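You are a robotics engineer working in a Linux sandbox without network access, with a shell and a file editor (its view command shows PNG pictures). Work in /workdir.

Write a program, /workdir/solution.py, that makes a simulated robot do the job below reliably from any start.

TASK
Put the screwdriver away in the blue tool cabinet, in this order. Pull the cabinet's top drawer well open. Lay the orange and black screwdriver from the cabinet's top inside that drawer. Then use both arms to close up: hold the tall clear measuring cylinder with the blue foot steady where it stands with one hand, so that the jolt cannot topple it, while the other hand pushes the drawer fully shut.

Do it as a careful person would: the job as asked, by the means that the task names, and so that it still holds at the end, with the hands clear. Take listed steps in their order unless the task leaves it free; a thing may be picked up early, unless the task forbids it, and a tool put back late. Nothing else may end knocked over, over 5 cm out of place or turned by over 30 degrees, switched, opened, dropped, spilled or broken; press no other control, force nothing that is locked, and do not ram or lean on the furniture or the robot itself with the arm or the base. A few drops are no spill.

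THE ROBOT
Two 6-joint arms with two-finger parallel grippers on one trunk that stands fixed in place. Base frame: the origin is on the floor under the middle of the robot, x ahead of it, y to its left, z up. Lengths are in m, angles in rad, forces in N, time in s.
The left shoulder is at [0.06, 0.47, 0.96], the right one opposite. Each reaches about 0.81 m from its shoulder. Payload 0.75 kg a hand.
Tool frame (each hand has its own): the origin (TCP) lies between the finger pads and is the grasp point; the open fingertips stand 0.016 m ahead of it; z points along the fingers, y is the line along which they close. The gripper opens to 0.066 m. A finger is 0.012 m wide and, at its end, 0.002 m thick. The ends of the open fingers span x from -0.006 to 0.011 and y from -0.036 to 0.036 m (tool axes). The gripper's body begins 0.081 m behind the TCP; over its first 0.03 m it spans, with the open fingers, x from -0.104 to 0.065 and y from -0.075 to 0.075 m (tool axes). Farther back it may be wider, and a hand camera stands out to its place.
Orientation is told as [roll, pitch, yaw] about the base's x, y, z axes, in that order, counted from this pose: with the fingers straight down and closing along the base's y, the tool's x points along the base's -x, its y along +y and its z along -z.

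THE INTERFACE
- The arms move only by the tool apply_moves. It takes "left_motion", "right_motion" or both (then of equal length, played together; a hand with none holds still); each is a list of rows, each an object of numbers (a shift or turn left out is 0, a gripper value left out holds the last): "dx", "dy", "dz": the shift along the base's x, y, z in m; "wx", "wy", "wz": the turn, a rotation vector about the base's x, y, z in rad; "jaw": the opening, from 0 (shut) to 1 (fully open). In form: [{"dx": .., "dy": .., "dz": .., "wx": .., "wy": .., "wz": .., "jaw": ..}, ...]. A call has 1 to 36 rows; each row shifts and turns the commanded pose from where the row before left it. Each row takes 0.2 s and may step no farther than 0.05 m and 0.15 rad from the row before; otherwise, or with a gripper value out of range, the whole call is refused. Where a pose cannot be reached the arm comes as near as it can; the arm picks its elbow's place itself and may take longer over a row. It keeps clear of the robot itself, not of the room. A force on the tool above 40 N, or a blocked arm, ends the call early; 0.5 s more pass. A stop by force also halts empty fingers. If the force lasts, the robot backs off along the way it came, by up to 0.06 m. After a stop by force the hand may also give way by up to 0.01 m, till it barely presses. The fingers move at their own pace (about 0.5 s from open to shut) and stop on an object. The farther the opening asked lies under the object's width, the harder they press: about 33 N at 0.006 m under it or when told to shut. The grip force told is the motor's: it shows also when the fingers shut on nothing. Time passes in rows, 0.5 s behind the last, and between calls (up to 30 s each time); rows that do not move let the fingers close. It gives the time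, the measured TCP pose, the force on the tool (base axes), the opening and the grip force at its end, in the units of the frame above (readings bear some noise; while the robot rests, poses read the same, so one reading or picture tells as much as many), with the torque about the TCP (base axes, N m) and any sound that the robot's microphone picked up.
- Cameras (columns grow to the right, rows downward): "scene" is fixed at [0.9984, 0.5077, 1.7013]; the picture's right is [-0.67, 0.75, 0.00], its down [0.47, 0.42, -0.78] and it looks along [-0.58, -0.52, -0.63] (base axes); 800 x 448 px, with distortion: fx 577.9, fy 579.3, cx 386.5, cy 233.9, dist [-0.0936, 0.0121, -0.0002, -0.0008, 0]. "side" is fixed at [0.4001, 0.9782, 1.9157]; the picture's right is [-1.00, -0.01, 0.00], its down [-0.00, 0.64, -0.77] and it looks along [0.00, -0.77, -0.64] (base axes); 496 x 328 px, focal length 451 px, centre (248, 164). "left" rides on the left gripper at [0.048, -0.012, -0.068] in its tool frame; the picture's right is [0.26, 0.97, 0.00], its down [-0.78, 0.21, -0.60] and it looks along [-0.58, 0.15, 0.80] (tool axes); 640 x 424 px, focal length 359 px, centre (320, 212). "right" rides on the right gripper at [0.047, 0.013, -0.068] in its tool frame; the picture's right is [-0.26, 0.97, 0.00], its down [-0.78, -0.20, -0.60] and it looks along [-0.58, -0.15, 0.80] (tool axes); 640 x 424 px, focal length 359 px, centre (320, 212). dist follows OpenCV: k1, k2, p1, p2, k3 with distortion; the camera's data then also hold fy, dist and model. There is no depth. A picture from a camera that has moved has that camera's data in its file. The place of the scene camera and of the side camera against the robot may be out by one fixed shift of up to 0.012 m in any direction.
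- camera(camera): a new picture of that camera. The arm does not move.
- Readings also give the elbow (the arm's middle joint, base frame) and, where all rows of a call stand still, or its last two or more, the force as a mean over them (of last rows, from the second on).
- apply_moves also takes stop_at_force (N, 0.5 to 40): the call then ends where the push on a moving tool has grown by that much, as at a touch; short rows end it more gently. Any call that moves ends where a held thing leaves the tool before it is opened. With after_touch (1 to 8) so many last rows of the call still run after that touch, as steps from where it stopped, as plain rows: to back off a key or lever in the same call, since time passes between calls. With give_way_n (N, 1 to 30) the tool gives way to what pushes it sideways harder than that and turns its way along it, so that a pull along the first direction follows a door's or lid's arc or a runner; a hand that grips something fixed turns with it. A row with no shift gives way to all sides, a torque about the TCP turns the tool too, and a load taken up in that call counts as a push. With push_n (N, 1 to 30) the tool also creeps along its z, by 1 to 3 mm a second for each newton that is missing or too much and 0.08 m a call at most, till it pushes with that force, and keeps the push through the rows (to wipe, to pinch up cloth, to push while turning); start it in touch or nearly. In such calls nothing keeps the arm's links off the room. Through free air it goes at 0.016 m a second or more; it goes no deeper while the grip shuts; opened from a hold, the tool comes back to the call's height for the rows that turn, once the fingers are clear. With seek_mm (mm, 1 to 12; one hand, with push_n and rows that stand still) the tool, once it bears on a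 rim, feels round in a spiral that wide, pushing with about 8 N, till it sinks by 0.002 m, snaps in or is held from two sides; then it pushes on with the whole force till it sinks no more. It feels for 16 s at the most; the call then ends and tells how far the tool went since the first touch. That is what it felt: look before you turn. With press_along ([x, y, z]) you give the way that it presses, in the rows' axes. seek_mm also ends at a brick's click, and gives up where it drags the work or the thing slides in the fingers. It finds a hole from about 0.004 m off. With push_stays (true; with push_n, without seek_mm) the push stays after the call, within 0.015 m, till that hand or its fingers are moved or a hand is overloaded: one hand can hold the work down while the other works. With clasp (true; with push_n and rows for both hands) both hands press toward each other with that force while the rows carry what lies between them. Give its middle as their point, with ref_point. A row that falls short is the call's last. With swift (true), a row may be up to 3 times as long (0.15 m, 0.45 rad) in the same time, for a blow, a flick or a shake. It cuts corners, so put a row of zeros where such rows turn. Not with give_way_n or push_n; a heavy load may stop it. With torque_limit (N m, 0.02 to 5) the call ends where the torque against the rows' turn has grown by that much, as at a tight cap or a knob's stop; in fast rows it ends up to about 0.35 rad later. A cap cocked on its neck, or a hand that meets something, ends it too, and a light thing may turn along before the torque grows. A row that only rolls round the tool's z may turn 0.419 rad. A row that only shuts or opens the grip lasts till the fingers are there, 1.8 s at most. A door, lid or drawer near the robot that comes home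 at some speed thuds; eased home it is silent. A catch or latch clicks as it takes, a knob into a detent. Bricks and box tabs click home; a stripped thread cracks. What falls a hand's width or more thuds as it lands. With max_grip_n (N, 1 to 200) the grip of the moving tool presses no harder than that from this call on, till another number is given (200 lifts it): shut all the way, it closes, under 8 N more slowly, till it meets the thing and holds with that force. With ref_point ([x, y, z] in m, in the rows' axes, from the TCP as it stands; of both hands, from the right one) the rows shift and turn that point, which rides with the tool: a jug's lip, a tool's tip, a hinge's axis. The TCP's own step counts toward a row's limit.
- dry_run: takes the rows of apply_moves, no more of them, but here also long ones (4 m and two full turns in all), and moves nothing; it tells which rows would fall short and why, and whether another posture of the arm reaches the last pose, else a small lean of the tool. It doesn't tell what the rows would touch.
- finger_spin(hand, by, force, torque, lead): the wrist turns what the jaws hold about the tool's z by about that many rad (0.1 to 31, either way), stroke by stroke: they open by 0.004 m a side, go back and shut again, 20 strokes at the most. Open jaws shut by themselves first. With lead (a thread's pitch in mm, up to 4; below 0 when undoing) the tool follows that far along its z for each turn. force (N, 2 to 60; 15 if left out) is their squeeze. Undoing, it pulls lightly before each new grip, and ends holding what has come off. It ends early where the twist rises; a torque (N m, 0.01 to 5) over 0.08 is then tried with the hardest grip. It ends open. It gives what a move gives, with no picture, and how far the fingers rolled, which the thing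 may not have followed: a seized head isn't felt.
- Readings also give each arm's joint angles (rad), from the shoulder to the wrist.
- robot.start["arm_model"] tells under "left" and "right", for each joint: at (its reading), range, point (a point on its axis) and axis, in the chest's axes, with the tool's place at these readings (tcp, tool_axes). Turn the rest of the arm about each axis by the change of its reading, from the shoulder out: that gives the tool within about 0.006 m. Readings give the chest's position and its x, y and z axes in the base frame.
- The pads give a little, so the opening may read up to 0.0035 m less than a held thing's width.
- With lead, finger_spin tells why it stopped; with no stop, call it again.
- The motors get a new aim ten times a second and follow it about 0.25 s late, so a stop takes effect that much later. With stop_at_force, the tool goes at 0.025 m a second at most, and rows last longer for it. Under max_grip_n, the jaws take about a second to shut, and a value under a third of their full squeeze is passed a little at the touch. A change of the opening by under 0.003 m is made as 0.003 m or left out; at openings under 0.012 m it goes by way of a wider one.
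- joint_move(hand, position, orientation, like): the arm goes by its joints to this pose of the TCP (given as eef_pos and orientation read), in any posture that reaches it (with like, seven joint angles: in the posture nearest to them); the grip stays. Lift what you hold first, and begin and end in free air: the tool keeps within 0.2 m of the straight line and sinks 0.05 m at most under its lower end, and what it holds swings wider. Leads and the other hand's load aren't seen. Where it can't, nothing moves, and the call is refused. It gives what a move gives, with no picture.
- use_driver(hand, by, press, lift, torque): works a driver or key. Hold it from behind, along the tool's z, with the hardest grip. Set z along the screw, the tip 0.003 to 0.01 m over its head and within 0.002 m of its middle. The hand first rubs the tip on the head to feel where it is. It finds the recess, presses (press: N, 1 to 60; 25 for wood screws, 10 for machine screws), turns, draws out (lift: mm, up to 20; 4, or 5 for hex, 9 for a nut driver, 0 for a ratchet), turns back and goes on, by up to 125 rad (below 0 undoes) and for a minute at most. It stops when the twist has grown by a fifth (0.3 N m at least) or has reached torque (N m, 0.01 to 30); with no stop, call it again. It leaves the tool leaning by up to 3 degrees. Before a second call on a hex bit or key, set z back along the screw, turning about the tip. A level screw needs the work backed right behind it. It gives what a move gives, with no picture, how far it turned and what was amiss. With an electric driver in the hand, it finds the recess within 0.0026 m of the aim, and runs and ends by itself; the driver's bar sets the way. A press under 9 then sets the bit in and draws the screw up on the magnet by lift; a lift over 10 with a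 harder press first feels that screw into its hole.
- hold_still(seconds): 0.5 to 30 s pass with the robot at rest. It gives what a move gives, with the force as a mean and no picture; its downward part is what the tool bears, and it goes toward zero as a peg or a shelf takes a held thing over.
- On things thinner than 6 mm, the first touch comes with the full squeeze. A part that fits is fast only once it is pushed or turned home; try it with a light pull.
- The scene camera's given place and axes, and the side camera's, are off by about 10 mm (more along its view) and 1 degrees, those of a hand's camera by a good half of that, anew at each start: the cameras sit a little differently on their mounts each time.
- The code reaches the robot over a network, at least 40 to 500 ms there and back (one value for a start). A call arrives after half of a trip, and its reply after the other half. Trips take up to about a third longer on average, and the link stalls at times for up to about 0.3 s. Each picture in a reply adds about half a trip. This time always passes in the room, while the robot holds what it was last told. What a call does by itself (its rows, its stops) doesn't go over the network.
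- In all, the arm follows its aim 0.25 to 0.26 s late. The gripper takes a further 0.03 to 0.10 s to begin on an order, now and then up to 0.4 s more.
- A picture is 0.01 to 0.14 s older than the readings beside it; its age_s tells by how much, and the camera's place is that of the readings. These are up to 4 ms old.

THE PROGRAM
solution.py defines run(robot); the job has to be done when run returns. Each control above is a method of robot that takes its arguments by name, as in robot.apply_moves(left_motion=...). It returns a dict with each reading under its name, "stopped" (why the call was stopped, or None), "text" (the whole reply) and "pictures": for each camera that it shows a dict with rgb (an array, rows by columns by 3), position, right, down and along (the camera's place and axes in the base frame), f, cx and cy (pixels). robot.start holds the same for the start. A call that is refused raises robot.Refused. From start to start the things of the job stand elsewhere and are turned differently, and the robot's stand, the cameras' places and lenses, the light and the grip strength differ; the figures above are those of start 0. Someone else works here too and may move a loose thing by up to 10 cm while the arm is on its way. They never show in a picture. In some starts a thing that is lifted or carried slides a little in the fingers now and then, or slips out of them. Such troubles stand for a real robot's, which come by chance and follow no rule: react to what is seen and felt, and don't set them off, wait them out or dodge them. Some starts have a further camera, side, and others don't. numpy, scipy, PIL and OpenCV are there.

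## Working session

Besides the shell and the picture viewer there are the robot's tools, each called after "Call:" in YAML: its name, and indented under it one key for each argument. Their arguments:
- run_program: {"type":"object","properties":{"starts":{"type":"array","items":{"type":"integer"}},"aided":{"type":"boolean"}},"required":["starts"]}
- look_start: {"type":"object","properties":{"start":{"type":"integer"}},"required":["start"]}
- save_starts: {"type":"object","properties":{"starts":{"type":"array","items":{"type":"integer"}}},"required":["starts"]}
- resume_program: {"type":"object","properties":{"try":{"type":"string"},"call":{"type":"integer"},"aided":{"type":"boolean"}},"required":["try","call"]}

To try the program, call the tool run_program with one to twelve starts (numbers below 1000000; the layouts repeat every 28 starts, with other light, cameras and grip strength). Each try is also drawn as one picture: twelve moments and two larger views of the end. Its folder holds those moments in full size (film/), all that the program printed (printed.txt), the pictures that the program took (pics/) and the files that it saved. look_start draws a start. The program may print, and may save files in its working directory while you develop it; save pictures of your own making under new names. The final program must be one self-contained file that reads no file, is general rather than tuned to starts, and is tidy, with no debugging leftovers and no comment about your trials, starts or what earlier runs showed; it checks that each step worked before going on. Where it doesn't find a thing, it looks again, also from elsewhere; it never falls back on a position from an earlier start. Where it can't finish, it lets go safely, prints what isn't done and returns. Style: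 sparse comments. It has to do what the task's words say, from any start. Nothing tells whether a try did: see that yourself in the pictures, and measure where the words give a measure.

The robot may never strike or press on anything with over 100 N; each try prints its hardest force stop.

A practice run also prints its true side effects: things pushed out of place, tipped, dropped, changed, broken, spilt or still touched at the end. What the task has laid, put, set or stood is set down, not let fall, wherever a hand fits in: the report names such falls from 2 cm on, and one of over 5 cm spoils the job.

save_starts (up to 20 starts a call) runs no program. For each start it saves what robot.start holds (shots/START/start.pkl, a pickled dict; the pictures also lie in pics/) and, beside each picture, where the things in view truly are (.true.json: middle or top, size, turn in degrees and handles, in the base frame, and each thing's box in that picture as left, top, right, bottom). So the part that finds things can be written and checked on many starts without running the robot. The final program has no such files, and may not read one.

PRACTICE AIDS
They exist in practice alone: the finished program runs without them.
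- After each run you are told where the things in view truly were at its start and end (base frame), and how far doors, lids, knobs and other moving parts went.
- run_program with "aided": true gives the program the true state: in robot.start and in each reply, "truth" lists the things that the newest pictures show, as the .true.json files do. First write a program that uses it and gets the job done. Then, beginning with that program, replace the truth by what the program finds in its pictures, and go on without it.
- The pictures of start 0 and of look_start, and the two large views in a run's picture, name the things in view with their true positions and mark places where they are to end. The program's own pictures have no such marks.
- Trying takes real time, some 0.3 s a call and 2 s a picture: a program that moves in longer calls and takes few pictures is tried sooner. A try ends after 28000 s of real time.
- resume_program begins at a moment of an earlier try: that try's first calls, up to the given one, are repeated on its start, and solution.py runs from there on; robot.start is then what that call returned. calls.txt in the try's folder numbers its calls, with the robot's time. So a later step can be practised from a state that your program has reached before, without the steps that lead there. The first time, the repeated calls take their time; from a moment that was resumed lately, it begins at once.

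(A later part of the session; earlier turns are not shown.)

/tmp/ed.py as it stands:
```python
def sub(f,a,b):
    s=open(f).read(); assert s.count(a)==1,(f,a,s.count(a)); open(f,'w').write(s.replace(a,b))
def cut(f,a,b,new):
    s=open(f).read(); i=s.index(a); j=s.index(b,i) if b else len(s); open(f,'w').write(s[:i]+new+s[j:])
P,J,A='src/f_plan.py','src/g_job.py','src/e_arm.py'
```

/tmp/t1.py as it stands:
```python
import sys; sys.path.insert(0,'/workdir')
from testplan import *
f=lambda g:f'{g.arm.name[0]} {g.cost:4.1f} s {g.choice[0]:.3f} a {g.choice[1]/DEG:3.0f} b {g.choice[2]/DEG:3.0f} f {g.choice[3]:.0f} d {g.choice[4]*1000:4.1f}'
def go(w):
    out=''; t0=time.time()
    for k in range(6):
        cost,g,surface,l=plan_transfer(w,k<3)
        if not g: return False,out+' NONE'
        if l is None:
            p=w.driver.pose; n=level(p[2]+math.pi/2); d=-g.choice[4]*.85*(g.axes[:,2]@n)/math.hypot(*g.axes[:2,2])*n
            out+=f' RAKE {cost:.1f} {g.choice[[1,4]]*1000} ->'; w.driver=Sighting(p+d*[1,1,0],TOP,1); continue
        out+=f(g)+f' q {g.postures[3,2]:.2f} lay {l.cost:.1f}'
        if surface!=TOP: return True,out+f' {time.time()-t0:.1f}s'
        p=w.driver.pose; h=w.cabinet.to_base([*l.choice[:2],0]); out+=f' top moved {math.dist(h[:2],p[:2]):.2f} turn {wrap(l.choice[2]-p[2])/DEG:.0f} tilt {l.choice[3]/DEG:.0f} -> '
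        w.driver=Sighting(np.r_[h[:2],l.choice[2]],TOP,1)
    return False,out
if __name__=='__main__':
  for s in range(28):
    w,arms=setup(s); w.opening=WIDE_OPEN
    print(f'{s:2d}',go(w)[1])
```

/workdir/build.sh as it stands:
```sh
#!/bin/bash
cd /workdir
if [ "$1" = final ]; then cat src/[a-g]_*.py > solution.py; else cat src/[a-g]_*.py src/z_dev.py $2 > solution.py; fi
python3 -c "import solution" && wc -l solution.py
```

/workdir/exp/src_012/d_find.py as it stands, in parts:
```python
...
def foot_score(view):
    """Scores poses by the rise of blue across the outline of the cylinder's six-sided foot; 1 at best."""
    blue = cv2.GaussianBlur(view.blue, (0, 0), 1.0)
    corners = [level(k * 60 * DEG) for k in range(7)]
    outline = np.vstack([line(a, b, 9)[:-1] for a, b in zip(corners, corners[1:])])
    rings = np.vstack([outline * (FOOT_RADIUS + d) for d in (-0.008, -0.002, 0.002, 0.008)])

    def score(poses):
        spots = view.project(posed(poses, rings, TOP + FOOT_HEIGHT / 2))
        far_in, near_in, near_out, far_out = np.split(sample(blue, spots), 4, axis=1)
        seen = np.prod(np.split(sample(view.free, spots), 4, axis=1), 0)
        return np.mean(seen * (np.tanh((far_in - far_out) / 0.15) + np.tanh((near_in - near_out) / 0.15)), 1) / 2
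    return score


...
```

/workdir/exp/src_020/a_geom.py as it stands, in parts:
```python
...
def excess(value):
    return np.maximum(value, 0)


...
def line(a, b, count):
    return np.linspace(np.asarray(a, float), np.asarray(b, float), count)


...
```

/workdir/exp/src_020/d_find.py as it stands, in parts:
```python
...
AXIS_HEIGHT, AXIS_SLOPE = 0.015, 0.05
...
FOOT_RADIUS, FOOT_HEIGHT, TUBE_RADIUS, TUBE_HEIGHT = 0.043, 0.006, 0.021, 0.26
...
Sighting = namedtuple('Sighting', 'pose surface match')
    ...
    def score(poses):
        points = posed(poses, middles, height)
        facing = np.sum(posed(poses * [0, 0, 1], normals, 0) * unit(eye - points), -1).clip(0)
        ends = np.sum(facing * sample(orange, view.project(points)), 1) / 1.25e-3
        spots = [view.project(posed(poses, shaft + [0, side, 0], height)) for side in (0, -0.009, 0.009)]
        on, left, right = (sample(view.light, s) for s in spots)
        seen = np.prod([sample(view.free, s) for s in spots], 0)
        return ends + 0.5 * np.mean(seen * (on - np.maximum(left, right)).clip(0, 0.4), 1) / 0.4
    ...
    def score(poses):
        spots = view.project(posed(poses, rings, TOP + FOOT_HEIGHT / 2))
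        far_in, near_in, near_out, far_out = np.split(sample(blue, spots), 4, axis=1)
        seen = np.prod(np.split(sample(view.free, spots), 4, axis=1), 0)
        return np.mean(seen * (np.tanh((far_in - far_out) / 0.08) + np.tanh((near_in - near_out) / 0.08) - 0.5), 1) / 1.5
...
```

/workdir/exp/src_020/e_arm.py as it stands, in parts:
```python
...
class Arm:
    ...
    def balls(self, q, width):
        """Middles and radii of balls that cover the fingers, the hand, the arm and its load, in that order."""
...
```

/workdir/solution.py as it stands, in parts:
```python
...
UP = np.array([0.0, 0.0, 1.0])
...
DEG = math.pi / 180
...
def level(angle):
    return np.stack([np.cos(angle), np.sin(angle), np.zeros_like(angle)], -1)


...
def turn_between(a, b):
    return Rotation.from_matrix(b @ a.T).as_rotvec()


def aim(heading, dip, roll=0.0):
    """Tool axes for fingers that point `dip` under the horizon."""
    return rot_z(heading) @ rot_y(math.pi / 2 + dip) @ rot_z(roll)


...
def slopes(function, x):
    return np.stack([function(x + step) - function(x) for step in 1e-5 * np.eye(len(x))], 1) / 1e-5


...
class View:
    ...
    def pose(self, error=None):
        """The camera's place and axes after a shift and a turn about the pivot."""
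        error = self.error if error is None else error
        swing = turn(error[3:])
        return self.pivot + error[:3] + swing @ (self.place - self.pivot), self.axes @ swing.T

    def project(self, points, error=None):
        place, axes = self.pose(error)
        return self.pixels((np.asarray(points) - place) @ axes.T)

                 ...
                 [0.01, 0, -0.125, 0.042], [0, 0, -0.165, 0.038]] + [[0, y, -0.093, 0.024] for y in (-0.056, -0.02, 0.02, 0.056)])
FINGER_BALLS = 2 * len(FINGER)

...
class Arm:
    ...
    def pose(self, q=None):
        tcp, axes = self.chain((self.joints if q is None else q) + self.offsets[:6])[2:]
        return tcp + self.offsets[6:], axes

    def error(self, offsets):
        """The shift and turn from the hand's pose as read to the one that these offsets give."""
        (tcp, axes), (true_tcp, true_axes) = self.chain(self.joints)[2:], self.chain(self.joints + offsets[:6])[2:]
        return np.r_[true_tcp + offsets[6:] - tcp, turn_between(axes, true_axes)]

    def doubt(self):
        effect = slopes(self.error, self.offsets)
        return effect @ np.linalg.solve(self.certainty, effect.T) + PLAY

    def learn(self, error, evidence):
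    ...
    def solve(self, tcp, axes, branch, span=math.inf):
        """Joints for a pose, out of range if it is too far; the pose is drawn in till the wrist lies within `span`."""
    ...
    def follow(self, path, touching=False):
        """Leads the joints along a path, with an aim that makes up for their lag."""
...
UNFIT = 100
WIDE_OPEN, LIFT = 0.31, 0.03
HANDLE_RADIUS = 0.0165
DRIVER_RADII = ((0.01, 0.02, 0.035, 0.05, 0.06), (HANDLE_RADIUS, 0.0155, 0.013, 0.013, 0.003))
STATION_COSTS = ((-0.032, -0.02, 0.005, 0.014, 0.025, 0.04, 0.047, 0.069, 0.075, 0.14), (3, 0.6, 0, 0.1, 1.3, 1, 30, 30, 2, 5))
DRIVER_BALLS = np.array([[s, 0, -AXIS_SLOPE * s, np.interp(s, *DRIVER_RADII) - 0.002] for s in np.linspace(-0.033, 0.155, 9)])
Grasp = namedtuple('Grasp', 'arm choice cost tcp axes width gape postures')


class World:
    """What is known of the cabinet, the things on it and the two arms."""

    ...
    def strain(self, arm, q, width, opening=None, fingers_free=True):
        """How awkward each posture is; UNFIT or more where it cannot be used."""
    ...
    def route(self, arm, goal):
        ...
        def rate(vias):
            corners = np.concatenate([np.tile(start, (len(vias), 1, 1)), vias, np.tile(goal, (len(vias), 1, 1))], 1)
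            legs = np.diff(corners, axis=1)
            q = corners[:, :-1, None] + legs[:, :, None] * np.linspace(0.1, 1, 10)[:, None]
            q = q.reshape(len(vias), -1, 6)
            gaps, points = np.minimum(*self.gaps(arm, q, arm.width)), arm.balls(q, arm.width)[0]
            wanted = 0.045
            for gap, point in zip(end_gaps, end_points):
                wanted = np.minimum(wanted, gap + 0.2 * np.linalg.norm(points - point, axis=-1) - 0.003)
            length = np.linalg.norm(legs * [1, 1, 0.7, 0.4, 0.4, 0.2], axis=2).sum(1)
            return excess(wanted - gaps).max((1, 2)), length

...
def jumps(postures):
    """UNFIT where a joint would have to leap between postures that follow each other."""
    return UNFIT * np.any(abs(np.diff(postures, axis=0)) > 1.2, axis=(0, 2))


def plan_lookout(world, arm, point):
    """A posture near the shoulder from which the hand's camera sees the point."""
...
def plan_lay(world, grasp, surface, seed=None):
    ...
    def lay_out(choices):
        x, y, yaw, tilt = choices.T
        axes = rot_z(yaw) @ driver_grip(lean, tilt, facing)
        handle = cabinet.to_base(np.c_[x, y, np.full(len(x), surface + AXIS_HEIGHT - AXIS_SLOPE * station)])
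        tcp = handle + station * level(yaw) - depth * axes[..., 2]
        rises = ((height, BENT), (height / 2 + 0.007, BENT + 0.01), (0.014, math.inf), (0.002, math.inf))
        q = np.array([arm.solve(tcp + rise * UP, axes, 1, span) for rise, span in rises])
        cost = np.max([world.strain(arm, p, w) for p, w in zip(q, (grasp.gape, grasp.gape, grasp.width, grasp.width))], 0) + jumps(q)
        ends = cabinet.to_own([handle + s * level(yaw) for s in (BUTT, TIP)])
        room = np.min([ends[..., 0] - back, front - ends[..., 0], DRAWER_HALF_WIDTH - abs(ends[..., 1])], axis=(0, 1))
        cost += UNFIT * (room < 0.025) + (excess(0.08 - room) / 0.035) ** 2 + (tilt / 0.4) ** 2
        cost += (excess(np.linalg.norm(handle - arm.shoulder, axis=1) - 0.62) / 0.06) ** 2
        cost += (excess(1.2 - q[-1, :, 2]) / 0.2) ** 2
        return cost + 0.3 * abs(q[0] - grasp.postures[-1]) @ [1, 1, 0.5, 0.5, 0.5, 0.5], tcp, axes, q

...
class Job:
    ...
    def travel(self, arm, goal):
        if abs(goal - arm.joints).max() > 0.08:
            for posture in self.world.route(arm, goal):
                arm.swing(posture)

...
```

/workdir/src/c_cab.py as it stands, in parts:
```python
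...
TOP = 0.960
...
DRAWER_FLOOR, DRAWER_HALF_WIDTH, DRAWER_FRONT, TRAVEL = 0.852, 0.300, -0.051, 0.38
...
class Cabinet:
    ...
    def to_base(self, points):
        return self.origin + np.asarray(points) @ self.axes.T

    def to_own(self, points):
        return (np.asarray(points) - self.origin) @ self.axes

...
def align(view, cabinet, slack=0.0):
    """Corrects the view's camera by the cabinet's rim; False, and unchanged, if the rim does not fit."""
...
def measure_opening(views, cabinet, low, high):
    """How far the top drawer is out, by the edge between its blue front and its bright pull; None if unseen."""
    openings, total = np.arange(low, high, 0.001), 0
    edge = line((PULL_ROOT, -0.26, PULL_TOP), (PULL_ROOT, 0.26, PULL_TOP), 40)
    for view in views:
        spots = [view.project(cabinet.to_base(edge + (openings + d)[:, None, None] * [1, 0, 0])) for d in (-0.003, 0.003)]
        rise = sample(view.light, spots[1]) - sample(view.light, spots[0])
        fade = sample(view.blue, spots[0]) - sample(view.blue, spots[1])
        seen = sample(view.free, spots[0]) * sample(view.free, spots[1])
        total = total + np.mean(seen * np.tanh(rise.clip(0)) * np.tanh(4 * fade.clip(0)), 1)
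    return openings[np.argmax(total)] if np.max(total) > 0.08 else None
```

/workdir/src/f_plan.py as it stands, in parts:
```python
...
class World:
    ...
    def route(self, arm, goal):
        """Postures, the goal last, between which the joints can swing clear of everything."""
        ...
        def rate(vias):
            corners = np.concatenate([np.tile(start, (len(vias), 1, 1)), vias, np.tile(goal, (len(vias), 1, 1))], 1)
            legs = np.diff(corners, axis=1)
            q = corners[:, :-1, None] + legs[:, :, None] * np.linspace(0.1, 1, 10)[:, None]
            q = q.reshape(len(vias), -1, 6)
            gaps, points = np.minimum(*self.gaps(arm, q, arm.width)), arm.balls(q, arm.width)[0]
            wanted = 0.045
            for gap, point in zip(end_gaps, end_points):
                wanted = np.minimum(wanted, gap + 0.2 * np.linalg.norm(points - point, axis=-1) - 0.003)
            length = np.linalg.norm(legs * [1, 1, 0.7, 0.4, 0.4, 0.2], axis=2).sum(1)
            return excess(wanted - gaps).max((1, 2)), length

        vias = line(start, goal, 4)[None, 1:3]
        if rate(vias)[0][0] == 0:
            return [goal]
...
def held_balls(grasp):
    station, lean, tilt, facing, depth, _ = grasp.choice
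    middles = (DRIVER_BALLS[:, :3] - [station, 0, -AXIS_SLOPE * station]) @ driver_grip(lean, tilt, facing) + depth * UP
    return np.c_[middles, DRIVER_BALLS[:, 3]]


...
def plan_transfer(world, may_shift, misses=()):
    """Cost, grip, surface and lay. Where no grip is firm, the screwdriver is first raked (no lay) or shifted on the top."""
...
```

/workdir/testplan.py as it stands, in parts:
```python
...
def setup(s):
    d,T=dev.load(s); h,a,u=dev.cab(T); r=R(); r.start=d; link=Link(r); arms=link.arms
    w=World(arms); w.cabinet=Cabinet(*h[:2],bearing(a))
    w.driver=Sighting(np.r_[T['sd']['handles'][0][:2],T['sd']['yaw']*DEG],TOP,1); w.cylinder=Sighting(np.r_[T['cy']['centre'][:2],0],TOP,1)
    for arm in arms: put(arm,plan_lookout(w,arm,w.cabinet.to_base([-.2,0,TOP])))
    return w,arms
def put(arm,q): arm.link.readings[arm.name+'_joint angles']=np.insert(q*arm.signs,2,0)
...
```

Call:
run_program:
  starts: [233,252,262,274,276,278,282,292]

```text
start 233: the program ran to its end; ended at 163 s after 117 calls; force stops 0; side effects: none; picture: runs/022_start233/film.png
truly, at the start (base frame, m): top tool cabinet drawer middle [0.708, -0.001, 0.872], slid to 0.0 (shut 0.0, open 0.375); cross screwdriver middle [0.612, 0.03, 0.975], turned -140.0 degrees; 250 ml measuring cylinder middle [0.59, -0.146, 1.09], turned 133.0 degrees
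truly, at the end (base frame, m): top tool cabinet drawer middle [0.708, -0.001, 0.872], slid to -0.0 (shut 0.0, open 0.375); cross screwdriver middle [0.705, -0.06, 0.865], turned -133.0 degrees; 250 ml measuring cylinder middle [0.592, -0.149, 1.09], turned 133.0 degrees
truly, parts that move: top tool cabinet drawer slides from 0 (shut) to 375 (open) mm: 0 at the start, 0 to 308.5 on the way, -0 at the end; second tool cabinet drawer slides from 0 (shut) to 375 (open) mm: 0 at the start, 0 to 0 on the way, 0 at the end; third tool cabinet drawer slides from 0 (shut) to 375 (open) mm: 0 at the start, 0 to 0 on the way, 0 at the end; fourth tool cabinet drawer slides from 0 (shut) to 375 (open) mm: 0 at the start, 0 to 0 on the way, 0 at the end
Done: the screwdriver lies in the shut top drawer, and the cylinder stands.

start 252: the program ran to its end; ended at 161 s after 131 calls; force stops 0; side effects: none; picture: runs/022_start252/film.png
truly, at the start (base frame, m): top tool cabinet drawer middle [0.779, -0.072, 0.872], slid to 0.0 (shut 0.0, open 0.375); cross screwdriver middle [0.624, -0.101, 0.975], turned 45.0 degrees; 250 ml measuring cylinder middle [0.682, -0.185, 1.09], turned 0.0 degrees
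truly, at the end (base frame, m): top tool cabinet drawer middle [0.779, -0.072, 0.872], slid to -0.0 (shut 0.0, open 0.375); cross screwdriver middle [0.694, -0.206, 0.867], turned 84.0 degrees; 250 ml measuring cylinder middle [0.682, -0.185, 1.09], turned 0.0 degrees
truly, parts that move: top tool cabinet drawer slides from 0 (shut) to 375 (open) mm: 0 at the start, 0 to 307.3 on the way, -0 at the end; second tool cabinet drawer slides from 0 (shut) to 375 (open) mm: 0 at the start, 0 to 0 on the way, 0 at the end; third tool cabinet drawer slides from 0 (shut) to 375 (open) mm: 0 at the start, 0 to 0 on the way, 0 at the end; fourth tool cabinet drawer slides from 0 (shut) to 375 (open) mm: 0 at the start, 0 to 0 on the way, 0 at the end
Done: the screwdriver lies in the shut top drawer, and the cylinder stands.

start 262: the program ran to its end; ended at 186 s after 142 calls; force stops 1, the hardest at 40 N; side effects: none; picture: runs/022_start262/film.png
truly, at the start (base frame, m): top tool cabinet drawer middle [0.708, -0.142, 0.872], slid to 0.0 (shut 0.0, open 0.375); cross screwdriver middle [0.699, -0.146, 0.975], turned 89.0 degrees; 250 ml measuring cylinder middle [0.545, -0.339, 1.09], turned 4.0 degrees
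truly, at the end (base frame, m): top tool cabinet drawer middle [0.708, -0.142, 0.872], slid to -0.0 (shut 0.0, open 0.375); cross screwdriver middle [0.645, -0.25, 0.867], turned 71.0 degrees; 250 ml measuring cylinder middle [0.546, -0.341, 1.09], turned 5.0 degrees
truly, parts that move: top tool cabinet drawer slides from 0 (shut) to 375 (open) mm: 0 at the start, 0 to 308 on the way, -0 at the end; second tool cabinet drawer slides from 0 (shut) to 375 (open) mm: 0 at the start, 0 to 0 on the way, 0 at the end; third tool cabinet drawer slides from 0 (shut) to 375 (open) mm: 0 at the start, 0 to 0 on the way, 0 at the end; fourth tool cabinet drawer slides from 0 (shut) to 375 (open) mm: 0 at the start, 0 to 0 on the way, 0 at the end
Done: the screwdriver lies in the shut top drawer, and the cylinder stands.

start 274: the program ran to its end; ended at 161 s after 122 calls; force stops 0; side effects: none; picture: runs/022_start274/film.png
truly, at the start (base frame, m): top tool cabinet drawer middle [0.708, -0.142, 0.872], slid to 0.0 (shut 0.0, open 0.375); cross screwdriver middle [0.606, -0.2, 0.975], turned 93.0 degrees; 250 ml measuring cylinder middle [0.565, -0.37, 1.09], turned 131.0 degrees
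truly, at the end (base frame, m): top tool cabinet drawer middle [0.708, -0.142, 0.872], slid to -0.0 (shut 0.0, open 0.375); cross screwdriver middle [0.617, -0.271, 0.867], turned 88.0 degrees; 250 ml measuring cylinder middle [0.564, -0.37, 1.09], turned 131.0 degrees
truly, parts that move: top tool cabinet drawer slides from 0 (shut) to 375 (open) mm: 0 at the start, 0 to 308 on the way, -0 at the end; second tool cabinet drawer slides from 0 (shut) to 375 (open) mm: 0 at the start, 0 to 0 on the way, 0 at the end; third tool cabinet drawer slides from 0 (shut) to 375 (open) mm: 0 at the start, 0 to 0 on the way, 0 at the end; fourth tool cabinet drawer slides from 0 (shut) to 375 (open) mm: 0 at the start, 0 to 0 on the way, 0 at the end
Done: the screwdriver lies in the shut top drawer, and the cylinder stands.

start 276: the program ran to its end; ended at 175 s after 120 calls; force stops 0; side effects: none; picture: runs/022_start276/film.png
truly, at the start (base frame, m): top tool cabinet drawer middle [0.708, -0.072, 0.872], slid to 0.0 (shut 0.0, open 0.375); cross screwdriver middle [0.624, -0.042, 0.975], turned -148.0 degrees; 250 ml measuring cylinder middle [0.613, -0.244, 1.09], turned 90.0 degrees
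truly, at the end (base frame, m): top tool cabinet drawer middle [0.708, -0.072, 0.872], slid to -0.0 (shut 0.0, open 0.375); cross screwdriver middle [0.614, -0.207, 0.867], turned 179.0 degrees; 250 ml measuring cylinder middle [0.612, -0.243, 1.09], turned 90.0 degrees
truly, parts that move: top tool cabinet drawer slides from 0 (shut) to 375 (open) mm: 0 at the start, 0 to 305.9 on the way, -0 at the end; second tool cabinet drawer slides from 0 (shut) to 375 (open) mm: 0 at the start, 0 to 0 on the way, 0 at the end; third tool cabinet drawer slides from 0 (shut) to 375 (open) mm: 0 at the start, 0 to 0 on the way, 0 at the end; fourth tool cabinet drawer slides from 0 (shut) to 375 (open) mm: 0 at the start, 0 to 0 on the way, 0 at the end
Done: the screwdriver lies in the shut top drawer, and the cylinder stands.

start 278: the program ran to its end; ended at 203 s after 139 calls; force stops 0; side effects: none; picture: runs/022_start278/film.png
truly, at the start (base frame, m): top tool cabinet drawer middle [0.743, -0.036, 0.872], slid to 0.0 (shut 0.0, open 0.375); cross screwdriver middle [0.651, -0.092, 0.975], turned 116.0 degrees; 250 ml measuring cylinder middle [0.662, -0.277, 1.09], turned -121.0 degrees
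truly, at the end (base frame, m): top tool cabinet drawer middle [0.743, -0.036, 0.872], slid to -0.0 (shut 0.0, open 0.375); cross screwdriver middle [0.585, -0.237, 0.867], turned 134.0 degrees; 250 ml measuring cylinder middle [0.658, -0.28, 1.09], turned -120.0 degrees
truly, parts that move: top tool cabinet drawer slides from 0 (shut) to 375 (open) mm: 0 at the start, 0 to 307.4 on the way, -0 at the end; second tool cabinet drawer slides from 0 (shut) to 375 (open) mm: 0 at the start, 0 to 0 on the way, 0 at the end; third tool cabinet drawer slides from 0 (shut) to 375 (open) mm: 0 at the start, 0 to 0 on the way, 0 at the end; fourth tool cabinet drawer slides from 0 (shut) to 375 (open) mm: 0 at the start, 0 to 0 on the way, 0 at the end
Done: the screwdriver lies in the shut top drawer, and the cylinder stands.

start 282: the program ran to its end; ended at 165 s after 128 calls; force stops 0; side effects: none; picture: runs/022_start282/film.png
truly, at the start (base frame, m): top tool cabinet drawer middle [0.637, -0.001, 0.872], slid to 0.0 (shut 0.0, open 0.375); cross screwdriver middle [0.624, -0.068, 0.975], turned 139.0 degrees; 250 ml measuring cylinder middle [0.544, -0.318, 1.09], turned -119.0 degrees
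truly, at the end (base frame, m): top tool cabinet drawer middle [0.637, -0.001, 0.872], slid to -0.0 (shut 0.0, open 0.375); cross screwdriver middle [0.524, -0.151, 0.867], turned 166.0 degrees; 250 ml measuring cylinder middle [0.544, -0.319, 1.09], turned -119.0 degrees
truly, parts that move: top tool cabinet drawer slides from 0 (shut) to 375 (open) mm: 0 at the start, 0 to 307.8 on the way, -0 at the end; second tool cabinet drawer slides from 0 (shut) to 375 (open) mm: 0 at the start, 0 to 0 on the way, 0 at the end; third tool cabinet drawer slides from 0 (shut) to 375 (open) mm: 0 at the start, 0 to 0 on the way, 0 at the end; fourth tool cabinet drawer slides from 0 (shut) to 375 (open) mm: 0 at the start, 0 to 0 on the way, 0 at the end
Done: the screwdriver lies in the shut top drawer, and the cylinder stands.

start 292: the program ran to its end; ended at 203 s after 129 calls; force stops 0; side effects: none; picture: runs/022_start292/film.png
truly, at the start (base frame, m): top tool cabinet drawer middle [0.637, -0.001, 0.872], slid to 0.0 (shut 0.0, open 0.375); cross screwdriver middle [0.617, -0.116, 0.975], turned 130.0 degrees; 250 ml measuring cylinder middle [0.537, -0.294, 1.09], turned 49.0 degrees
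truly, at the end (base frame, m): top tool cabinet drawer middle [0.637, -0.001, 0.872], slid to -0.0 (shut 0.0, open 0.375); cross screwdriver middle [0.53, -0.15, 0.867], turned 168.0 degrees; 250 ml measuring cylinder middle [0.536, -0.291, 1.09], turned 48.0 degrees
truly, parts that move: top tool cabinet drawer slides from 0 (shut) to 375 (open) mm: 0 at the start, 0 to 310.4 on the way, -0 at the end; second tool cabinet drawer slides from 0 (shut) to 375 (open) mm: 0 at the start, 0 to 0 on the way, 0 at the end; third tool cabinet drawer slides from 0 (shut) to 375 (open) mm: 0 at the start, 0 to 0 on the way, 0 at the end; fourth tool cabinet drawer slides from 0 (shut) to 375 (open) mm: 0 at the start, 0 to 0 on the way, 0 at the end
Done: the screwdriver lies in the shut top drawer, and the cylinder stands.
```

```bash
cd /workdir && python3 /tmp/t33.py 22 | head -8; for d in runs/022*; do echo $d $(grep -E "<< (approach_driver|pick_driver|rake_driver|lay_driver)" $d/log.txt | awk '{print $2,$3}' | tr '\n' ';') $(grep -c HEARD $d/log.txt) $(grep -o "HEARD .*" $d/log.txt | tr '\n' ' ') ; done; grep -E "^ *[0-9]+ t" runs/022_start292/log.txt | awk '{t=$0; sub(/^ *[0-9]+ t */,"",t); split(t,a," "); if (a[1]-p>6) print a[1]-p, $0; p=a[1]}' | cut -c1-120
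```

```text
27 (56, 'apply', 'pick_driver', 'right', 10) runs/022_start274 22
34 (69, 'apply', 'pick_driver', 'right', 10) runs/022_start278 26
45 (45, 'joint', 'approach_driver', 'right', 20) runs/022_start262 10
47 (44, 'joint', 'approach_driver', 'right', 10) runs/022_start292 12
50 (63, 'apply', 'pick_driver', 'right', 12) runs/022_start252 0
55 (42, 'joint', 'approach_driver', 'right', 16) runs/022_start276 24
65 (39, 'joint', 'approach_driver', 'right', 12) runs/022_start282 2
109 (51, 'apply', 'pick_driver', 'left', 0) runs/022_start233 9
runs/022_start233 approach_driver left;pick_driver True;lay_driver True; 1 HEARD click
runs/022_start252 approach_driver None;approach_driver right;pick_driver True;lay_driver True; 1 HEARD click
runs/022_start262 approach_driver right;pick_driver True;lay_driver True; 1 HEARD click
runs/022_start274 approach_driver right;pick_driver True;lay_driver True; 1 HEARD click
runs/022_start276 approach_driver right;pick_driver True;lay_driver True; 1 HEARD click
runs/022_start278 approach_driver None;approach_driver right;pick_driver True;lay_driver True; 1 HEARD click
runs/022_start282 approach_driver right;pick_driver True;lay_driver True; 1 HEARD click
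runs/022_start292 approach_driver right;pick_driver True;lay_driver True; 1 HEARD click
6.4  43 t  72.8 apply r n 3 [0.332, -0.2657, 1.2727] F [3.6, 0.8, 4.8] w 0.041 0.0 
7.2  97 t 161.4 apply l n32 [0.5334, 0.168, 0.9091] F [-10.6, 6.2, 4.9] w 0.0094 0.1 
```

```bash
cd /workdir && cat > /tmp/t36.py <<'EOF'
import sys; sys.path.insert(0,'/workdir'); sys.path.insert(0,'/tmp')
from t1 import *
for s in range(28):
    w,arms=setup(s); w.opening=.308
    c,g,surf,l=plan_transfer(w,True); arm=g.arm
    put(arm,g.postures[3]); arm.link.readings[arm.name+'_width']=g.width; arm.load=held_balls(g)
    qs=[g.postures[3],g.postures[4]]; put(arm,qs[-1]); legs=w.route(arm,l.postures[0]); qs+=legs+list(l.postures[1:])
    path=np.vstack([line(a,b,10) for a,b in zip(qs,qs[1:])])
    mid=arm.balls(path,g.width)[0][:,-9:]; com=w.cabinet.to_own(mid[:,2])
    side=DRAWER_HALF_WIDTH-abs(com[:,1]); front=w.opening+DRAWER_FRONT-com[:,0]
    L=np.linalg.norm(np.diff(com,axis=0),axis=1).sum()
    print(s,arm.name,len(legs),f'side {side.min()*1000:.0f} front {front.min()*1000:.0f} zmax {com[:,2].max():.3f} len {L:.2f}')
EOF
python3 /tmp/t36.py
```

```text
0 right 3 side 81 front 188 zmax 1.049 len 0.37
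1 right 3 side 65 front 175 zmax 1.054 len 0.39
2 right 3 side 102 front 177 zmax 1.047 len 0.56
3 right 3 side 238 front 148 zmax 1.045 len 0.39
4 right 3 side 142 front 113 zmax 1.037 len 0.48
5 right 3 side 161 front 136 zmax 1.043 len 0.43
6 right 3 side 202 front 184 zmax 1.047 len 0.47
7 right 3 side 94 front 172 zmax 1.043 len 0.45
8 right 3 side 100 front 108 zmax 1.037 len 0.49
9 left 1 side 291 front 107 zmax 1.016 len 0.39
10 right 3 side 110 front 171 zmax 1.052 len 0.52
11 right 3 side 190 front 118 zmax 1.043 len 0.49
12 right 3 side 104 front 176 zmax 1.046 len 0.57
13 right 3 side 84 front 118 zmax 1.030 len 0.45
14 right 3 side 157 front 172 zmax 1.049 len 0.64
15 right 3 side 74 front 173 zmax 1.051 len 0.42
16 left 3 side 238 front 190 zmax 1.034 len 0.37
17 left 3 side 269 front 187 zmax 1.046 len 0.37
18 right 3 side 89 front 169 zmax 1.042 len 0.42
19 right 3 side 164 front 178 zmax 1.042 len 0.37
20 right 3 side 75 front 118 zmax 1.039 len 0.46
21 right 3 side 165 front 173 zmax 1.044 len 0.43
22 right 3 side 67 front 172 zmax 1.039 len 0.47
23 right 3 side 131 front 115 zmax 1.041 len 0.46
24 right 3 side 148 front 173 zmax 1.047 len 0.46
25 right 3 side 86 front 182 zmax 1.035 len 0.37
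26 right 3 side 5 front 184 zmax 1.045 len 0.51
27 right 3 side 130 front 118 zmax 1.031 len 0.47
```

```bash
cd /workdir && python3 - <<'EOF'
exec(open('/tmp/ed.py').read())
sub(P,'''0.4, 0.4, 0.2], axis=2).sum(1)
''','''0.4, 0.4, 0.2], axis=2).sum(1)
            if len(arm.load):  # should the load slip, it is to land on the top or in the drawer
                aside = abs(self.cabinet.to_own(points[:, :, -len(arm.load):])[..., :4, 1]).max((1, 2))
                length += 10 * excess(aside - DRAWER_HALF_WIDTH + 0.04)
''')
EOF
python3 /tmp/t36.py | awk '$5<100'
```

```text
0 right 3 side 81 front 188 zmax 1.049 len 0.37
1 right 3 side 65 front 175 zmax 1.064 len 0.39
7 right 3 side 94 front 172 zmax 1.043 len 0.45
13 right 3 side 84 front 118 zmax 1.030 len 0.45
15 right 3 side 74 front 173 zmax 1.051 len 0.42
18 right 3 side 89 front 169 zmax 1.042 len 0.42
20 right 3 side 75 front 118 zmax 1.039 len 0.46
22 right 3 side 67 front 172 zmax 1.039 len 0.47
25 right 3 side 86 front 182 zmax 1.035 len 0.37
26 right 3 side 5 front 184 zmax 1.045 len 0.51
```

```bash
cd /workdir && cat >> /tmp/t36.py <<'EOF'
    if s==26: print(com[::5].round(2).tolist(), np.array(qs))
EOF
sed -i 's/for s in range(28):/for s in (map(int,sys.argv[1:]) if sys.argv[1:] else range(28)):/' /tmp/t36.py; python3 /tmp/t36.py 26
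```

```text
26 right 3 side 5 front 184 zmax 1.045 len 0.51
[[-0.18, 0.12, 0.97], [-0.17, 0.15, 0.99], [-0.17, 0.17, 1.0], [-0.14, 0.17, 1.03], [-0.12, 0.17, 1.05], [-0.03, 0.21, 1.04], [0.03, 0.26, 1.04], [0.05, 0.28, 1.02], [0.06, 0.29, 1.02], [0.07, 0.27, 0.98], [0.07, 0.25, 0.95], [0.07, 0.25, 0.91], [0.07, 0.25, 0.88], [0.07, 0.25, 0.87]] [[ 0.6   0.82  0.77 -0.01  0.77 -1.46]
 [ 0.6   0.56  1.14 -0.01  0.66 -1.46]
 [ 0.68  0.49  1.12 -0.04  0.75 -1.43]
 [ 0.93  0.42  1.1   0.01  1.34 -1.47]
 [ 0.98  0.42  1.14  0.08  1.47 -1.47]
 [ 0.98  0.6   1.06  0.08  1.36 -1.48]
 [ 0.98  0.68  1.14  0.09  1.19 -1.49]
 [ 0.98  0.7   1.16  0.09  1.16 -1.49]]
```

```bash
cd /workdir && python3 - <<'EOF'
exec(open('/tmp/ed.py').read())
cut(P,'            if len(arm.load):  # should the load','            return excess(wanted','')
sub(P,'''        cost += (excess(1.2 - q[-1, :, 2]) / 0.2) ** 2
''','''        aloft = cabinet.to_own(handle + arm.pose(q[0])[0] - tcp)
        cost += (excess(abs(aloft[:, 1]) - DRAWER_HALF_WIDTH + 0.05) / 0.03) ** 2 + (excess(1.2 - q[-1, :, 2]) / 0.2) ** 2
''')
EOF
python3 /tmp/t36.py | awk '$5<80'; python3 /tmp/t1.py | awk '$3>2.5'; ./build.sh final; awk 'length>120{print FILENAME": "FNR": "length}' solution.py | wc -l;  awk 'length>125{print FNR": "length": "$0}' solution.py; python3 -m pyflakes solution.py 2>&1 | head
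```

```text
1 right 3 side 65 front 175 zmax 1.054 len 0.39
15 right 3 side 74 front 173 zmax 1.051 len 0.42
20 right 3 side 77 front 117 zmax 1.034 len 0.47
22 right 3 side 67 front 173 zmax 1.039 len 0.47
26 right 3 side 39 front 182 zmax 1.038 len 0.49
[[-0.18, 0.12, 0.97], [-0.17, 0.15, 0.99], [-0.17, 0.17, 1.0], [-0.15, 0.17, 1.02], [-0.13, 0.18, 1.04], [-0.05, 0.2, 1.03], [0.01, 0.23, 1.03], [0.04, 0.25, 1.02], [0.07, 0.26, 1.02], [0.07, 0.24, 0.98], [0.07, 0.22, 0.95], [0.07, 0.21, 0.91], [0.08, 0.21, 0.88], [0.08, 0.21, 0.87]] [[ 0.6   0.83  0.75 -0.04  0.79  1.71]
 [ 0.6   0.56  1.14 -0.05  0.68  1.71]
 [ 0.66  0.5   1.1  -0.01  0.79  1.69]
 [ 0.89  0.43  1.1   0.    1.29  1.42]
 [ 0.96  0.42  1.14  0.11  1.38  1.4 ]
 [ 0.96  0.61  1.06  0.11  1.27  1.38]
 [ 0.96  0.72  1.09  0.12  1.13  1.37]
 [ 0.96  0.73  1.11  0.12  1.1   1.36]]
 2 r  3.7 s 0.075 a   6 b -39 f 3 d  5.2 q 0.76 lay 1.2 2.0s
 9 l  4.6 s 0.075 a   9 b  41 f 0 d  7.5 q 0.66 lay 0.2 1.9s
10 r  4.6 s 0.075 a -23 b -44 f 0 d  6.4 q 0.66 lay 0.3 1.7s
12 r  3.2 s 0.075 a  10 b -31 f 0 d  4.5 q 0.79 lay 1.1 1.7s
14 r  4.2 s 0.075 a  33 b -39 f 0 d  3.5 q 0.65 lay 0.7 1.3s
24 r  3.5 s 0.075 a  38 b  -2 f 3 d  8.0 q 0.68 lay 0.6 2.1s
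26 r  4.0 s 0.075 a  -4 b -44 f 3 d  4.5 q 0.75 lay 2.3 3.1s
1491 solution.py
27
550: 127:     """Scores poses by the rise of blue across the outline of the cylinder's six-sided foot; 1 at best, below 0 on bare mat."""
603: 130:                  [0.01, 0, -0.125, 0.042], [0, 0, -0.165, 0.038]] + [[0, y, -0.093, 0.024] for y in (-0.056, -0.02, 0.02, 0.056)])
819: 127: STATION_COSTS = ((-0.032, -0.02, 0.005, 0.014, 0.025, 0.04, 0.047, 0.069, 0.075, 0.14), (3, 0.6, 0, 0.1, 1.3, 1, 30, 30, 2, 5))
820: 126: DRIVER_BALLS = np.array([[s, 0, -AXIS_SLOPE * s, np.interp(s, *DRIVER_RADII) - 0.002] for s in np.linspace(-0.033, 0.155, 9)])
918: 126:             others = random.choice(vias, 150) + random.normal(size=(150, 2, 6)) * random.uniform(0, 0.5 * spread, (150, 1, 1))
942: 127:     axes = aim(heading, np.clip(np.arctan2(arm.shoulder[2] + height - 0.13 - point[2], far - out - 0.05) + 25 * DEG, 0.9, 1.8))
1017: 130:         for back, rise, steeper in ((0.06, 0.06, 0.15), (0.003, 0.015, 0), (0, -0.002, 0), (stroke[:, None], -0.012, 6 * stroke)):
1021: 132:         cost = world.strain(arm, np.array(q), 0).max(0) + jumps(q) + UNFIT * ((to_cylinder < FOOT_RADIUS + 0.02) | (to_face < 0.03))
1049: 133:         cost = np.max([world.strain(arm, p, w) for p, w in zip(q, (grasp.gape, grasp.gape, grasp.width, grasp.width))], 0) + jumps(q)
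1197: 126:         self.travel(arm, plan_lookout(self.world, arm, cabinet.to_base([-0.2, 0, TOP]) if cabinet else level(0.0) + TOP * UP))
1226: 131:         fixed, hands = ({key: view for key, view in views.items() if align(view, world.cabinet, 0.02)} for views in (fixed, hands))
1279: 133:         places = [(-0.2, 0, TOP), (middle, 0.1, DRAWER_FLOOR), (-0.15, 0.25, TOP), (middle, -0.15, DRAWER_FLOOR), (-0.2, -0.25, TOP)]
1440: 131:         self.travel(arm, arm.solve(push.tcp + (world.opening + 0.05) * world.cabinet.out, push.axes, np.sign(push.postures[0, 4])))
1444: 130:             if world.opening < 0.025 and all(front < self.shut_fronts.get(name, 0.02) + 0.0035 for name, front in fronts.items()):
python3.13: No module named pyflakes
```

```bash
cd /workdir && awk 'length>120{print FILENAME":"FNR": "$0}' src/[a-g]_*.py | sed 's#src/##'; python3 - <<'EOF'
import ast,re,collections
src=open('/workdir/solution.py').read(); t=ast.parse(src)
words=collections.Counter(re.findall(r'[A-Za-z_]\w*',src))
for n in ast.walk(t):
    if isinstance(n,(ast.FunctionDef,ast.ClassDef)) and words[n.name]<2: print('unused def',n.name)
for n in t.body:
    if isinstance(n,ast.Assign):
        for x in ast.walk(n.targets[0]):
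            if isinstance(x,ast.Name) and words[x.id]<2: print('unused const',x.id)
for fn in ast.walk(t):
    if isinstance(fn,ast.FunctionDef):
        st={x.id for x in ast.walk(fn) if isinstance(x,ast.Name) and isinstance(x.ctx,ast.Store)}|{a.arg for a in fn.args.args}
        ld={x.id for x in ast.walk(fn) if isinstance(x,ast.Name) and isinstance(x.ctx,ast.Load)}
        u=st-ld-{'_','self'}
        if u: print('unused local',fn.name,u)
attrs={x.attr for x in ast.walk(t) if isinstance(x,ast.Attribute) and isinstance(x.ctx,ast.Store)}-{x.attr for x in ast.walk(t) if isinstance(x,ast.Attribute) and isinstance(x.ctx,ast.Load)}
print('attrs',attrs)
EOF
```

```text
c_cab.py:249:         spots = [view.project(cabinet.to_base(edge + (openings + d)[:, None, None] * [1, 0, 0])) for d in (-0.003, 0.003)]
d_find.py:99:             fits.append((value * favour, Sighting(pose, surface, sum(score(pose[None])[0].clip(0) for score in scores))))
d_find.py:105:     """Scores poses by the rise of blue across the outline of the cylinder's six-sided foot; 1 at best, below 0 on bare mat."""
d_find.py:116:         return np.mean(seen * (np.tanh((far_in - far_out) / 0.08) + np.tanh((near_in - near_out) / 0.08) - 0.5), 1) / 1.5
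e_arm.py:16: PALM = np.array([[0.052, 0, -0.072, 0.018], [0.035, 0, -0.09, 0.02], [-0.082, 0, -0.103, 0.031], [-0.04, 0, -0.1, 0.026],
e_arm.py:17:                  [0.01, 0, -0.125, 0.042], [0, 0, -0.165, 0.038]] + [[0, y, -0.093, 0.024] for y in (-0.056, -0.02, 0.02, 0.056)])
e_arm.py:96:         effect, surprise = slopes(self.error, self.offsets), np.linalg.solve(self.doubt(), error - self.error(self.offsets))
e_arm.py:217:         """Opens or shuts the fingers, leaving out narrow stages, at which they would go to and fro; False if stopped."""
f_plan.py:9: STATION_COSTS = ((-0.032, -0.02, 0.005, 0.014, 0.025, 0.04, 0.047, 0.069, 0.075, 0.14), (3, 0.6, 0, 0.1, 1.3, 1, 30, 30, 2, 5))
f_plan.py:10: DRIVER_BALLS = np.array([[s, 0, -AXIS_SLOPE * s, np.interp(s, *DRIVER_RADII) - 0.002] for s in np.linspace(-0.033, 0.155, 9)])
f_plan.py:108:             others = random.choice(vias, 150) + random.normal(size=(150, 2, 6)) * random.uniform(0, 0.5 * spread, (150, 1, 1))
f_plan.py:132:     axes = aim(heading, np.clip(np.arctan2(arm.shoulder[2] + height - 0.13 - point[2], far - out - 0.05) + 25 * DEG, 0.9, 1.8))
f_plan.py:184:         cost += (excess(depth - 0.004) / 0.005) ** 2 + (width > 0.01) * np.minimum(excess(depth - 0.006) / 0.001, 2.5) ** 2
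f_plan.py:207:         for back, rise, steeper in ((0.06, 0.06, 0.15), (0.003, 0.015, 0), (0, -0.002, 0), (stroke[:, None], -0.012, 6 * stroke)):
f_plan.py:211:         cost = world.strain(arm, np.array(q), 0).max(0) + jumps(q) + UNFIT * ((to_cylinder < FOOT_RADIUS + 0.02) | (to_face < 0.03))
f_plan.py:239:         cost = np.max([world.strain(arm, p, w) for p, w in zip(q, (grasp.gape, grasp.gape, grasp.width, grasp.width))], 0) + jumps(q)
f_plan.py:245:         cost += (excess(abs(aloft[:, 1]) - DRAWER_HALF_WIDTH + 0.05) / 0.03) ** 2 + (excess(1.2 - q[-1, :, 2]) / 0.2) ** 2
f_plan.py:254:     """Cost, grip, surface and lay. Where no grip is firm, the screwdriver is first raked (no lay) or shifted on the top."""
f_plan.py:261:         weakness = min(30 * grasp.width * (excess(depth - 0.007) / 0.001) ** 2 + (excess(station - 0.085) / 0.015) ** 2, 20)
f_plan.py:262:         for surface, extra in ((DRAWER_FLOOR, weakness), (TOP, 2 if may_shift and world.driver.surface == TOP else UNFIT)):
g_job.py:50:         """New views from the fixed cameras and these hands; they also renew the hands' errors and the cylinder's place."""
g_job.py:103:         self.travel(arm, plan_lookout(self.world, arm, cabinet.to_base([-0.2, 0, TOP]) if cabinet else level(0.0) + TOP * UP))
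g_job.py:132:         fixed, hands = ({key: view for key, view in views.items() if align(view, world.cabinet, 0.02)} for views in (fixed, hands))
g_job.py:185:         places = [(-0.2, 0, TOP), (middle, 0.1, DRAWER_FLOOR), (-0.15, 0.25, TOP), (middle, -0.15, DRAWER_FLOOR), (-0.2, -0.25, TOP)]
g_job.py:240:             count = int(math.dist(here, there) / 0.03 + np.linalg.norm(turn_between(now, then)) / 0.15) + (2 if stops else 4)
g_job.py:346:         self.travel(arm, arm.solve(push.tcp + (world.opening + 0.05) * world.cabinet.out, push.axes, np.sign(push.postures[0, 4])))
g_job.py:350:             if world.opening < 0.025 and all(front < self.shut_fronts.get(name, 0.02) + 0.0035 for name, front in fronts.items()):
unused def run
attrs set()
```

```bash
cd /workdir && cp -r src exp/src_022 && python3 /tmp/t1.py | sed 's/ [0-9.]*s$//' > /tmp/before.txt && python3 - <<'EOF'
exec(open('/tmp/ed.py').read())
C,D='src/c_cab.py','src/d_find.py'
sub(C,'''    for view in views:
        spots = [view.project(cabinet.to_base(edge + (openings + d)[:, None, None] * [1, 0, 0])) for d in (-0.003, 0.003)]
''','''    sides = [cabinet.to_base(edge + (openings + d)[:, None, None] * [1, 0, 0]) for d in (-0.003, 0.003)]
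    for view in views:
        spots = [view.project(side) for side in sides]
''')
sub(D,'''            fits.append((value * favour, Sighting(pose, surface, sum(score(pose[None])[0].clip(0) for score in scores))))
''','''            match = sum(score(pose[None])[0].clip(0) for score in scores)
            fits.append((value * favour, Sighting(pose, surface, match)))
''')
sub(D,"six-sided foot; 1 at best, below 0 on bare mat.","six-sided foot; 1 at best.")
sub(D,'''        return np.mean(seen * (np.tanh((far_in - far_out) / 0.08) + np.tanh((near_in - near_out) / 0.08) - 0.5), 1) / 1.5
''','''        rise = np.tanh((far_in - far_out) / 0.08) + np.tanh((near_in - near_out) / 0.08)
        return np.mean(seen * (rise - 0.5), 1) / 1.5
''')
cut(A,'PALM = np.array','FINGER_BALLS =','''PALM = np.array([[0.052, 0, -0.072, 0.018], [0.035, 0, -0.09, 0.02], [-0.082, 0, -0.103, 0.031],
                 [-0.04, 0, -0.1, 0.026], [0.01, 0, -0.125, 0.042], [0, 0, -0.165, 0.038]]
                + [[0, y, -0.093, 0.024] for y in (-0.056, -0.02, 0.02, 0.056)])
''')
sub(A,'''        effect, surprise = slopes(self.error, self.offsets), np.linalg.solve(self.doubt(), error - self.error(self.offsets))
''','''        effect = slopes(self.error, self.offsets)
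        surprise = np.linalg.solve(self.doubt(), error - self.error(self.offsets))
''')
sub(A,"Opens or shuts the fingers, leaving out narrow stages, at which they would go to and fro; False if stopped.","Opens or shuts the fingers, with no narrow stages, at which they would go to and fro; False if stopped.")
cut(P,'HANDLE_RADIUS = 0.0165','Grasp = namedtuple','''HANDLE_RADIUS = 0.0165

# Along the screwdriver, by station: its radius, what a grip there costs, and balls that cover it.
DRIVER_RADII = ((0.01, 0.02, 0.035, 0.05, 0.06), (HANDLE_RADIUS, 0.0155, 0.013, 0.013, 0.003))
STATION_COSTS = ((-0.032, -0.02, 0.005, 0.014, 0.025, 0.04, 0.047, 0.069, 0.075, 0.14),
                 (3, 0.6, 0, 0.1, 1.3, 1, 30, 30, 2, 5))
DRIVER_BALLS = np.array([[s, 0, -AXIS_SLOPE * s, np.interp(s, *DRIVER_RADII) - 0.002]
                         for s in np.linspace(-0.033, 0.155, 9)])
''')
sub(P,'''            others = random.choice(vias, 150) + random.normal(size=(150, 2, 6)) * random.uniform(0, 0.5 * spread, (150, 1, 1))
''','''            others = random.choice(vias, 150)
            others += random.normal(size=(150, 2, 6)) * random.uniform(0, 0.5 * spread, (150, 1, 1))
''')
sub(P,'''    axes = aim(heading, np.clip(np.arctan2(arm.shoulder[2] + height - 0.13 - point[2], far - out - 0.05) + 25 * DEG, 0.9, 1.8))
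''','''    gaze = np.arctan2(arm.shoulder[2] + height - 0.13 - point[2], far - out - 0.05)
    axes = aim(heading, np.clip(gaze + 25 * DEG, 0.9, 1.8))
''')
sub(P,'''        cost += (excess(depth - 0.004) / 0.005) ** 2 + (width > 0.01) * np.minimum(excess(depth - 0.006) / 0.001, 2.5) ** 2
''','''        cost += (excess(depth - 0.004) / 0.005) ** 2
        cost += (width > 0.01) * np.minimum(excess(depth - 0.006) / 0.001, 2.5) ** 2
''')
sub(P,'''        for back, rise, steeper in ((0.06, 0.06, 0.15), (0.003, 0.015, 0), (0, -0.002, 0), (stroke[:, None], -0.012, 6 * stroke)):
''','''        stages = [(0.06, 0.06, 0.15), (0.003, 0.015, 0), (0, -0.002, 0), (stroke[:, None], -0.012, 6 * stroke)]
        for back, rise, steeper in stages:
''')
sub(P,'''        cost = world.strain(arm, np.array(q), 0).max(0) + jumps(q) + UNFIT * ((to_cylinder < FOOT_RADIUS + 0.02) | (to_face < 0.03))
''','''        cost = world.strain(arm, np.array(q), 0).max(0) + jumps(q)
        cost += UNFIT * ((to_cylinder < FOOT_RADIUS + 0.02) | (to_face < 0.03))
''')
sub(P,'''        cost = np.max([world.strain(arm, p, w) for p, w in zip(q, (grasp.gape, grasp.gape, grasp.width, grasp.width))], 0) + jumps(q)
''','''        widths = (grasp.gape, grasp.gape, grasp.width, grasp.width)
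        cost = np.max([world.strain(arm, p, w) for p, w in zip(q, widths)], 0) + jumps(q)
''')
sub(P,'''        cost += (excess(abs(aloft[:, 1]) - DRAWER_HALF_WIDTH + 0.05) / 0.03) ** 2 + (excess(1.2 - q[-1, :, 2]) / 0.2) ** 2
''','''        cost += (excess(abs(aloft[:, 1]) - DRAWER_HALF_WIDTH + 0.05) / 0.03) ** 2
        cost += (excess(1.2 - q[-1, :, 2]) / 0.2) ** 2
''')
sub(P,"Cost, grip, surface and lay. Where no grip is firm, the screwdriver is first raked (no lay) or shifted on the top.","Cost, grip, surface and lay. With no firm grip, the screwdriver is first raked (no lay) or shifted on the top.")
sub(P,'''        weakness = min(30 * grasp.width * (excess(depth - 0.007) / 0.001) ** 2 + (excess(station - 0.085) / 0.015) ** 2, 20)
        for surface, extra in ((DRAWER_FLOOR, weakness), (TOP, 2 if may_shift and world.driver.surface == TOP else UNFIT)):
''','''        weakness = 30 * grasp.width * (excess(depth - 0.007) / 0.001) ** 2 + (excess(station - 0.085) / 0.015) ** 2
        detour = 2 if may_shift and world.driver.surface == TOP else UNFIT
        for surface, extra in ((DRAWER_FLOOR, min(weakness, 20)), (TOP, detour)):
''')
sub(J,"New views from the fixed cameras and these hands; they also renew the hands' errors and the cylinder's place.","New views from the fixed cameras and these hands; they renew the hands' errors and the cylinder's place.")
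sub(J,'''        self.travel(arm, plan_lookout(self.world, arm, cabinet.to_base([-0.2, 0, TOP]) if cabinet else level(0.0) + TOP * UP))
''','''        watched = cabinet.to_base([-0.2, 0, TOP]) if cabinet else np.array([1, 0, TOP])
        self.travel(arm, plan_lookout(self.world, arm, watched))
''')
sub(J,'''        fixed, hands = ({key: view for key, view in views.items() if align(view, world.cabinet, 0.02)} for views in (fixed, hands))
''','''        fixed, hands = ({key: view for key, view in views.items() if align(view, world.cabinet, 0.02)}
                        for views in (fixed, hands))
''')
sub(J,'''(-0.15, 0.25, TOP), (middle, -0.15, DRAWER_FLOOR), (-0.2, -0.25, TOP)]''','''(-0.15, 0.25, TOP),
                  (middle, -0.15, DRAWER_FLOOR), (-0.2, -0.25, TOP)]''')
sub(J,'''            count = int(math.dist(here, there) / 0.03 + np.linalg.norm(turn_between(now, then)) / 0.15) + (2 if stops else 4)
            if arm.follow(line(arm.joints, goal, count)[1:])''','''            count = int(math.dist(here, there) / 0.03 + np.linalg.norm(turn_between(now, then)) / 0.15)
            if arm.follow(line(arm.joints, goal, count + (2 if stops else 4))[1:])''')
sub(J,'''        self.travel(arm, arm.solve(push.tcp + (world.opening + 0.05) * world.cabinet.out, push.axes, np.sign(push.postures[0, 4])))
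''','''        before = push.tcp + (world.opening + 0.05) * world.cabinet.out
        self.travel(arm, arm.solve(before, push.axes, np.sign(push.postures[0, 4])))
''')
sub(J,'''            if world.opening < 0.025 and all(front < self.shut_fronts.get(name, 0.02) + 0.0035 for name, front in fronts.items()):
''','''            looks_shut = all(front < self.shut_fronts.get(name, 0.02) + 0.0035 for name, front in fronts.items())
            if looks_shut and world.opening < 0.025:
''')
EOF
./build.sh final; awk 'length>120{print FNR": "$0}' solution.py; python3 /tmp/t1.py | sed 's/ [0-9.]*s$//' | diff - /tmp/before.txt && echo same; grep -n "#" solution.py | grep -v "# ---"
```

```text
1513 solution.py
same
128:        self.orange = (r - g) / (r + g + 16) * np.interp(r, (190, 230), (1, 2.5)).astype(np.float32)  # glare pales it
250:# Cabinet axes: x out along the drawer's travel, y along its pull, origin under the shut pull's middle.
450:# A pose on a level surface is (x, y, yaw). The screwdriver's starts in its handle and points to its tip.
593:# Joints: waist, shoulder, elbow, forearm roll, wrist pitch, hand roll. The pitch's sign is the wrist's `branch`.
598:BENT = 0.54  # with the wrist farther out, the joints' friction can read as the force at which the robot stops
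602:# Balls (x, y, z, radius) in tool axes that cover a shut finger and the rest of a hand.
824:# Along the screwdriver, by station: its radius, what a grip there costs, and balls that cover it.
869:        elif self.cabinet:  # until the cylinder is seen, it may stand anywhere
1123:    # -- looking
1197:    # -- moving
1217:    # -- finding everything
1258:    # -- the drawer
1294:    # -- the screwdriver
1417:    # -- closing up
```

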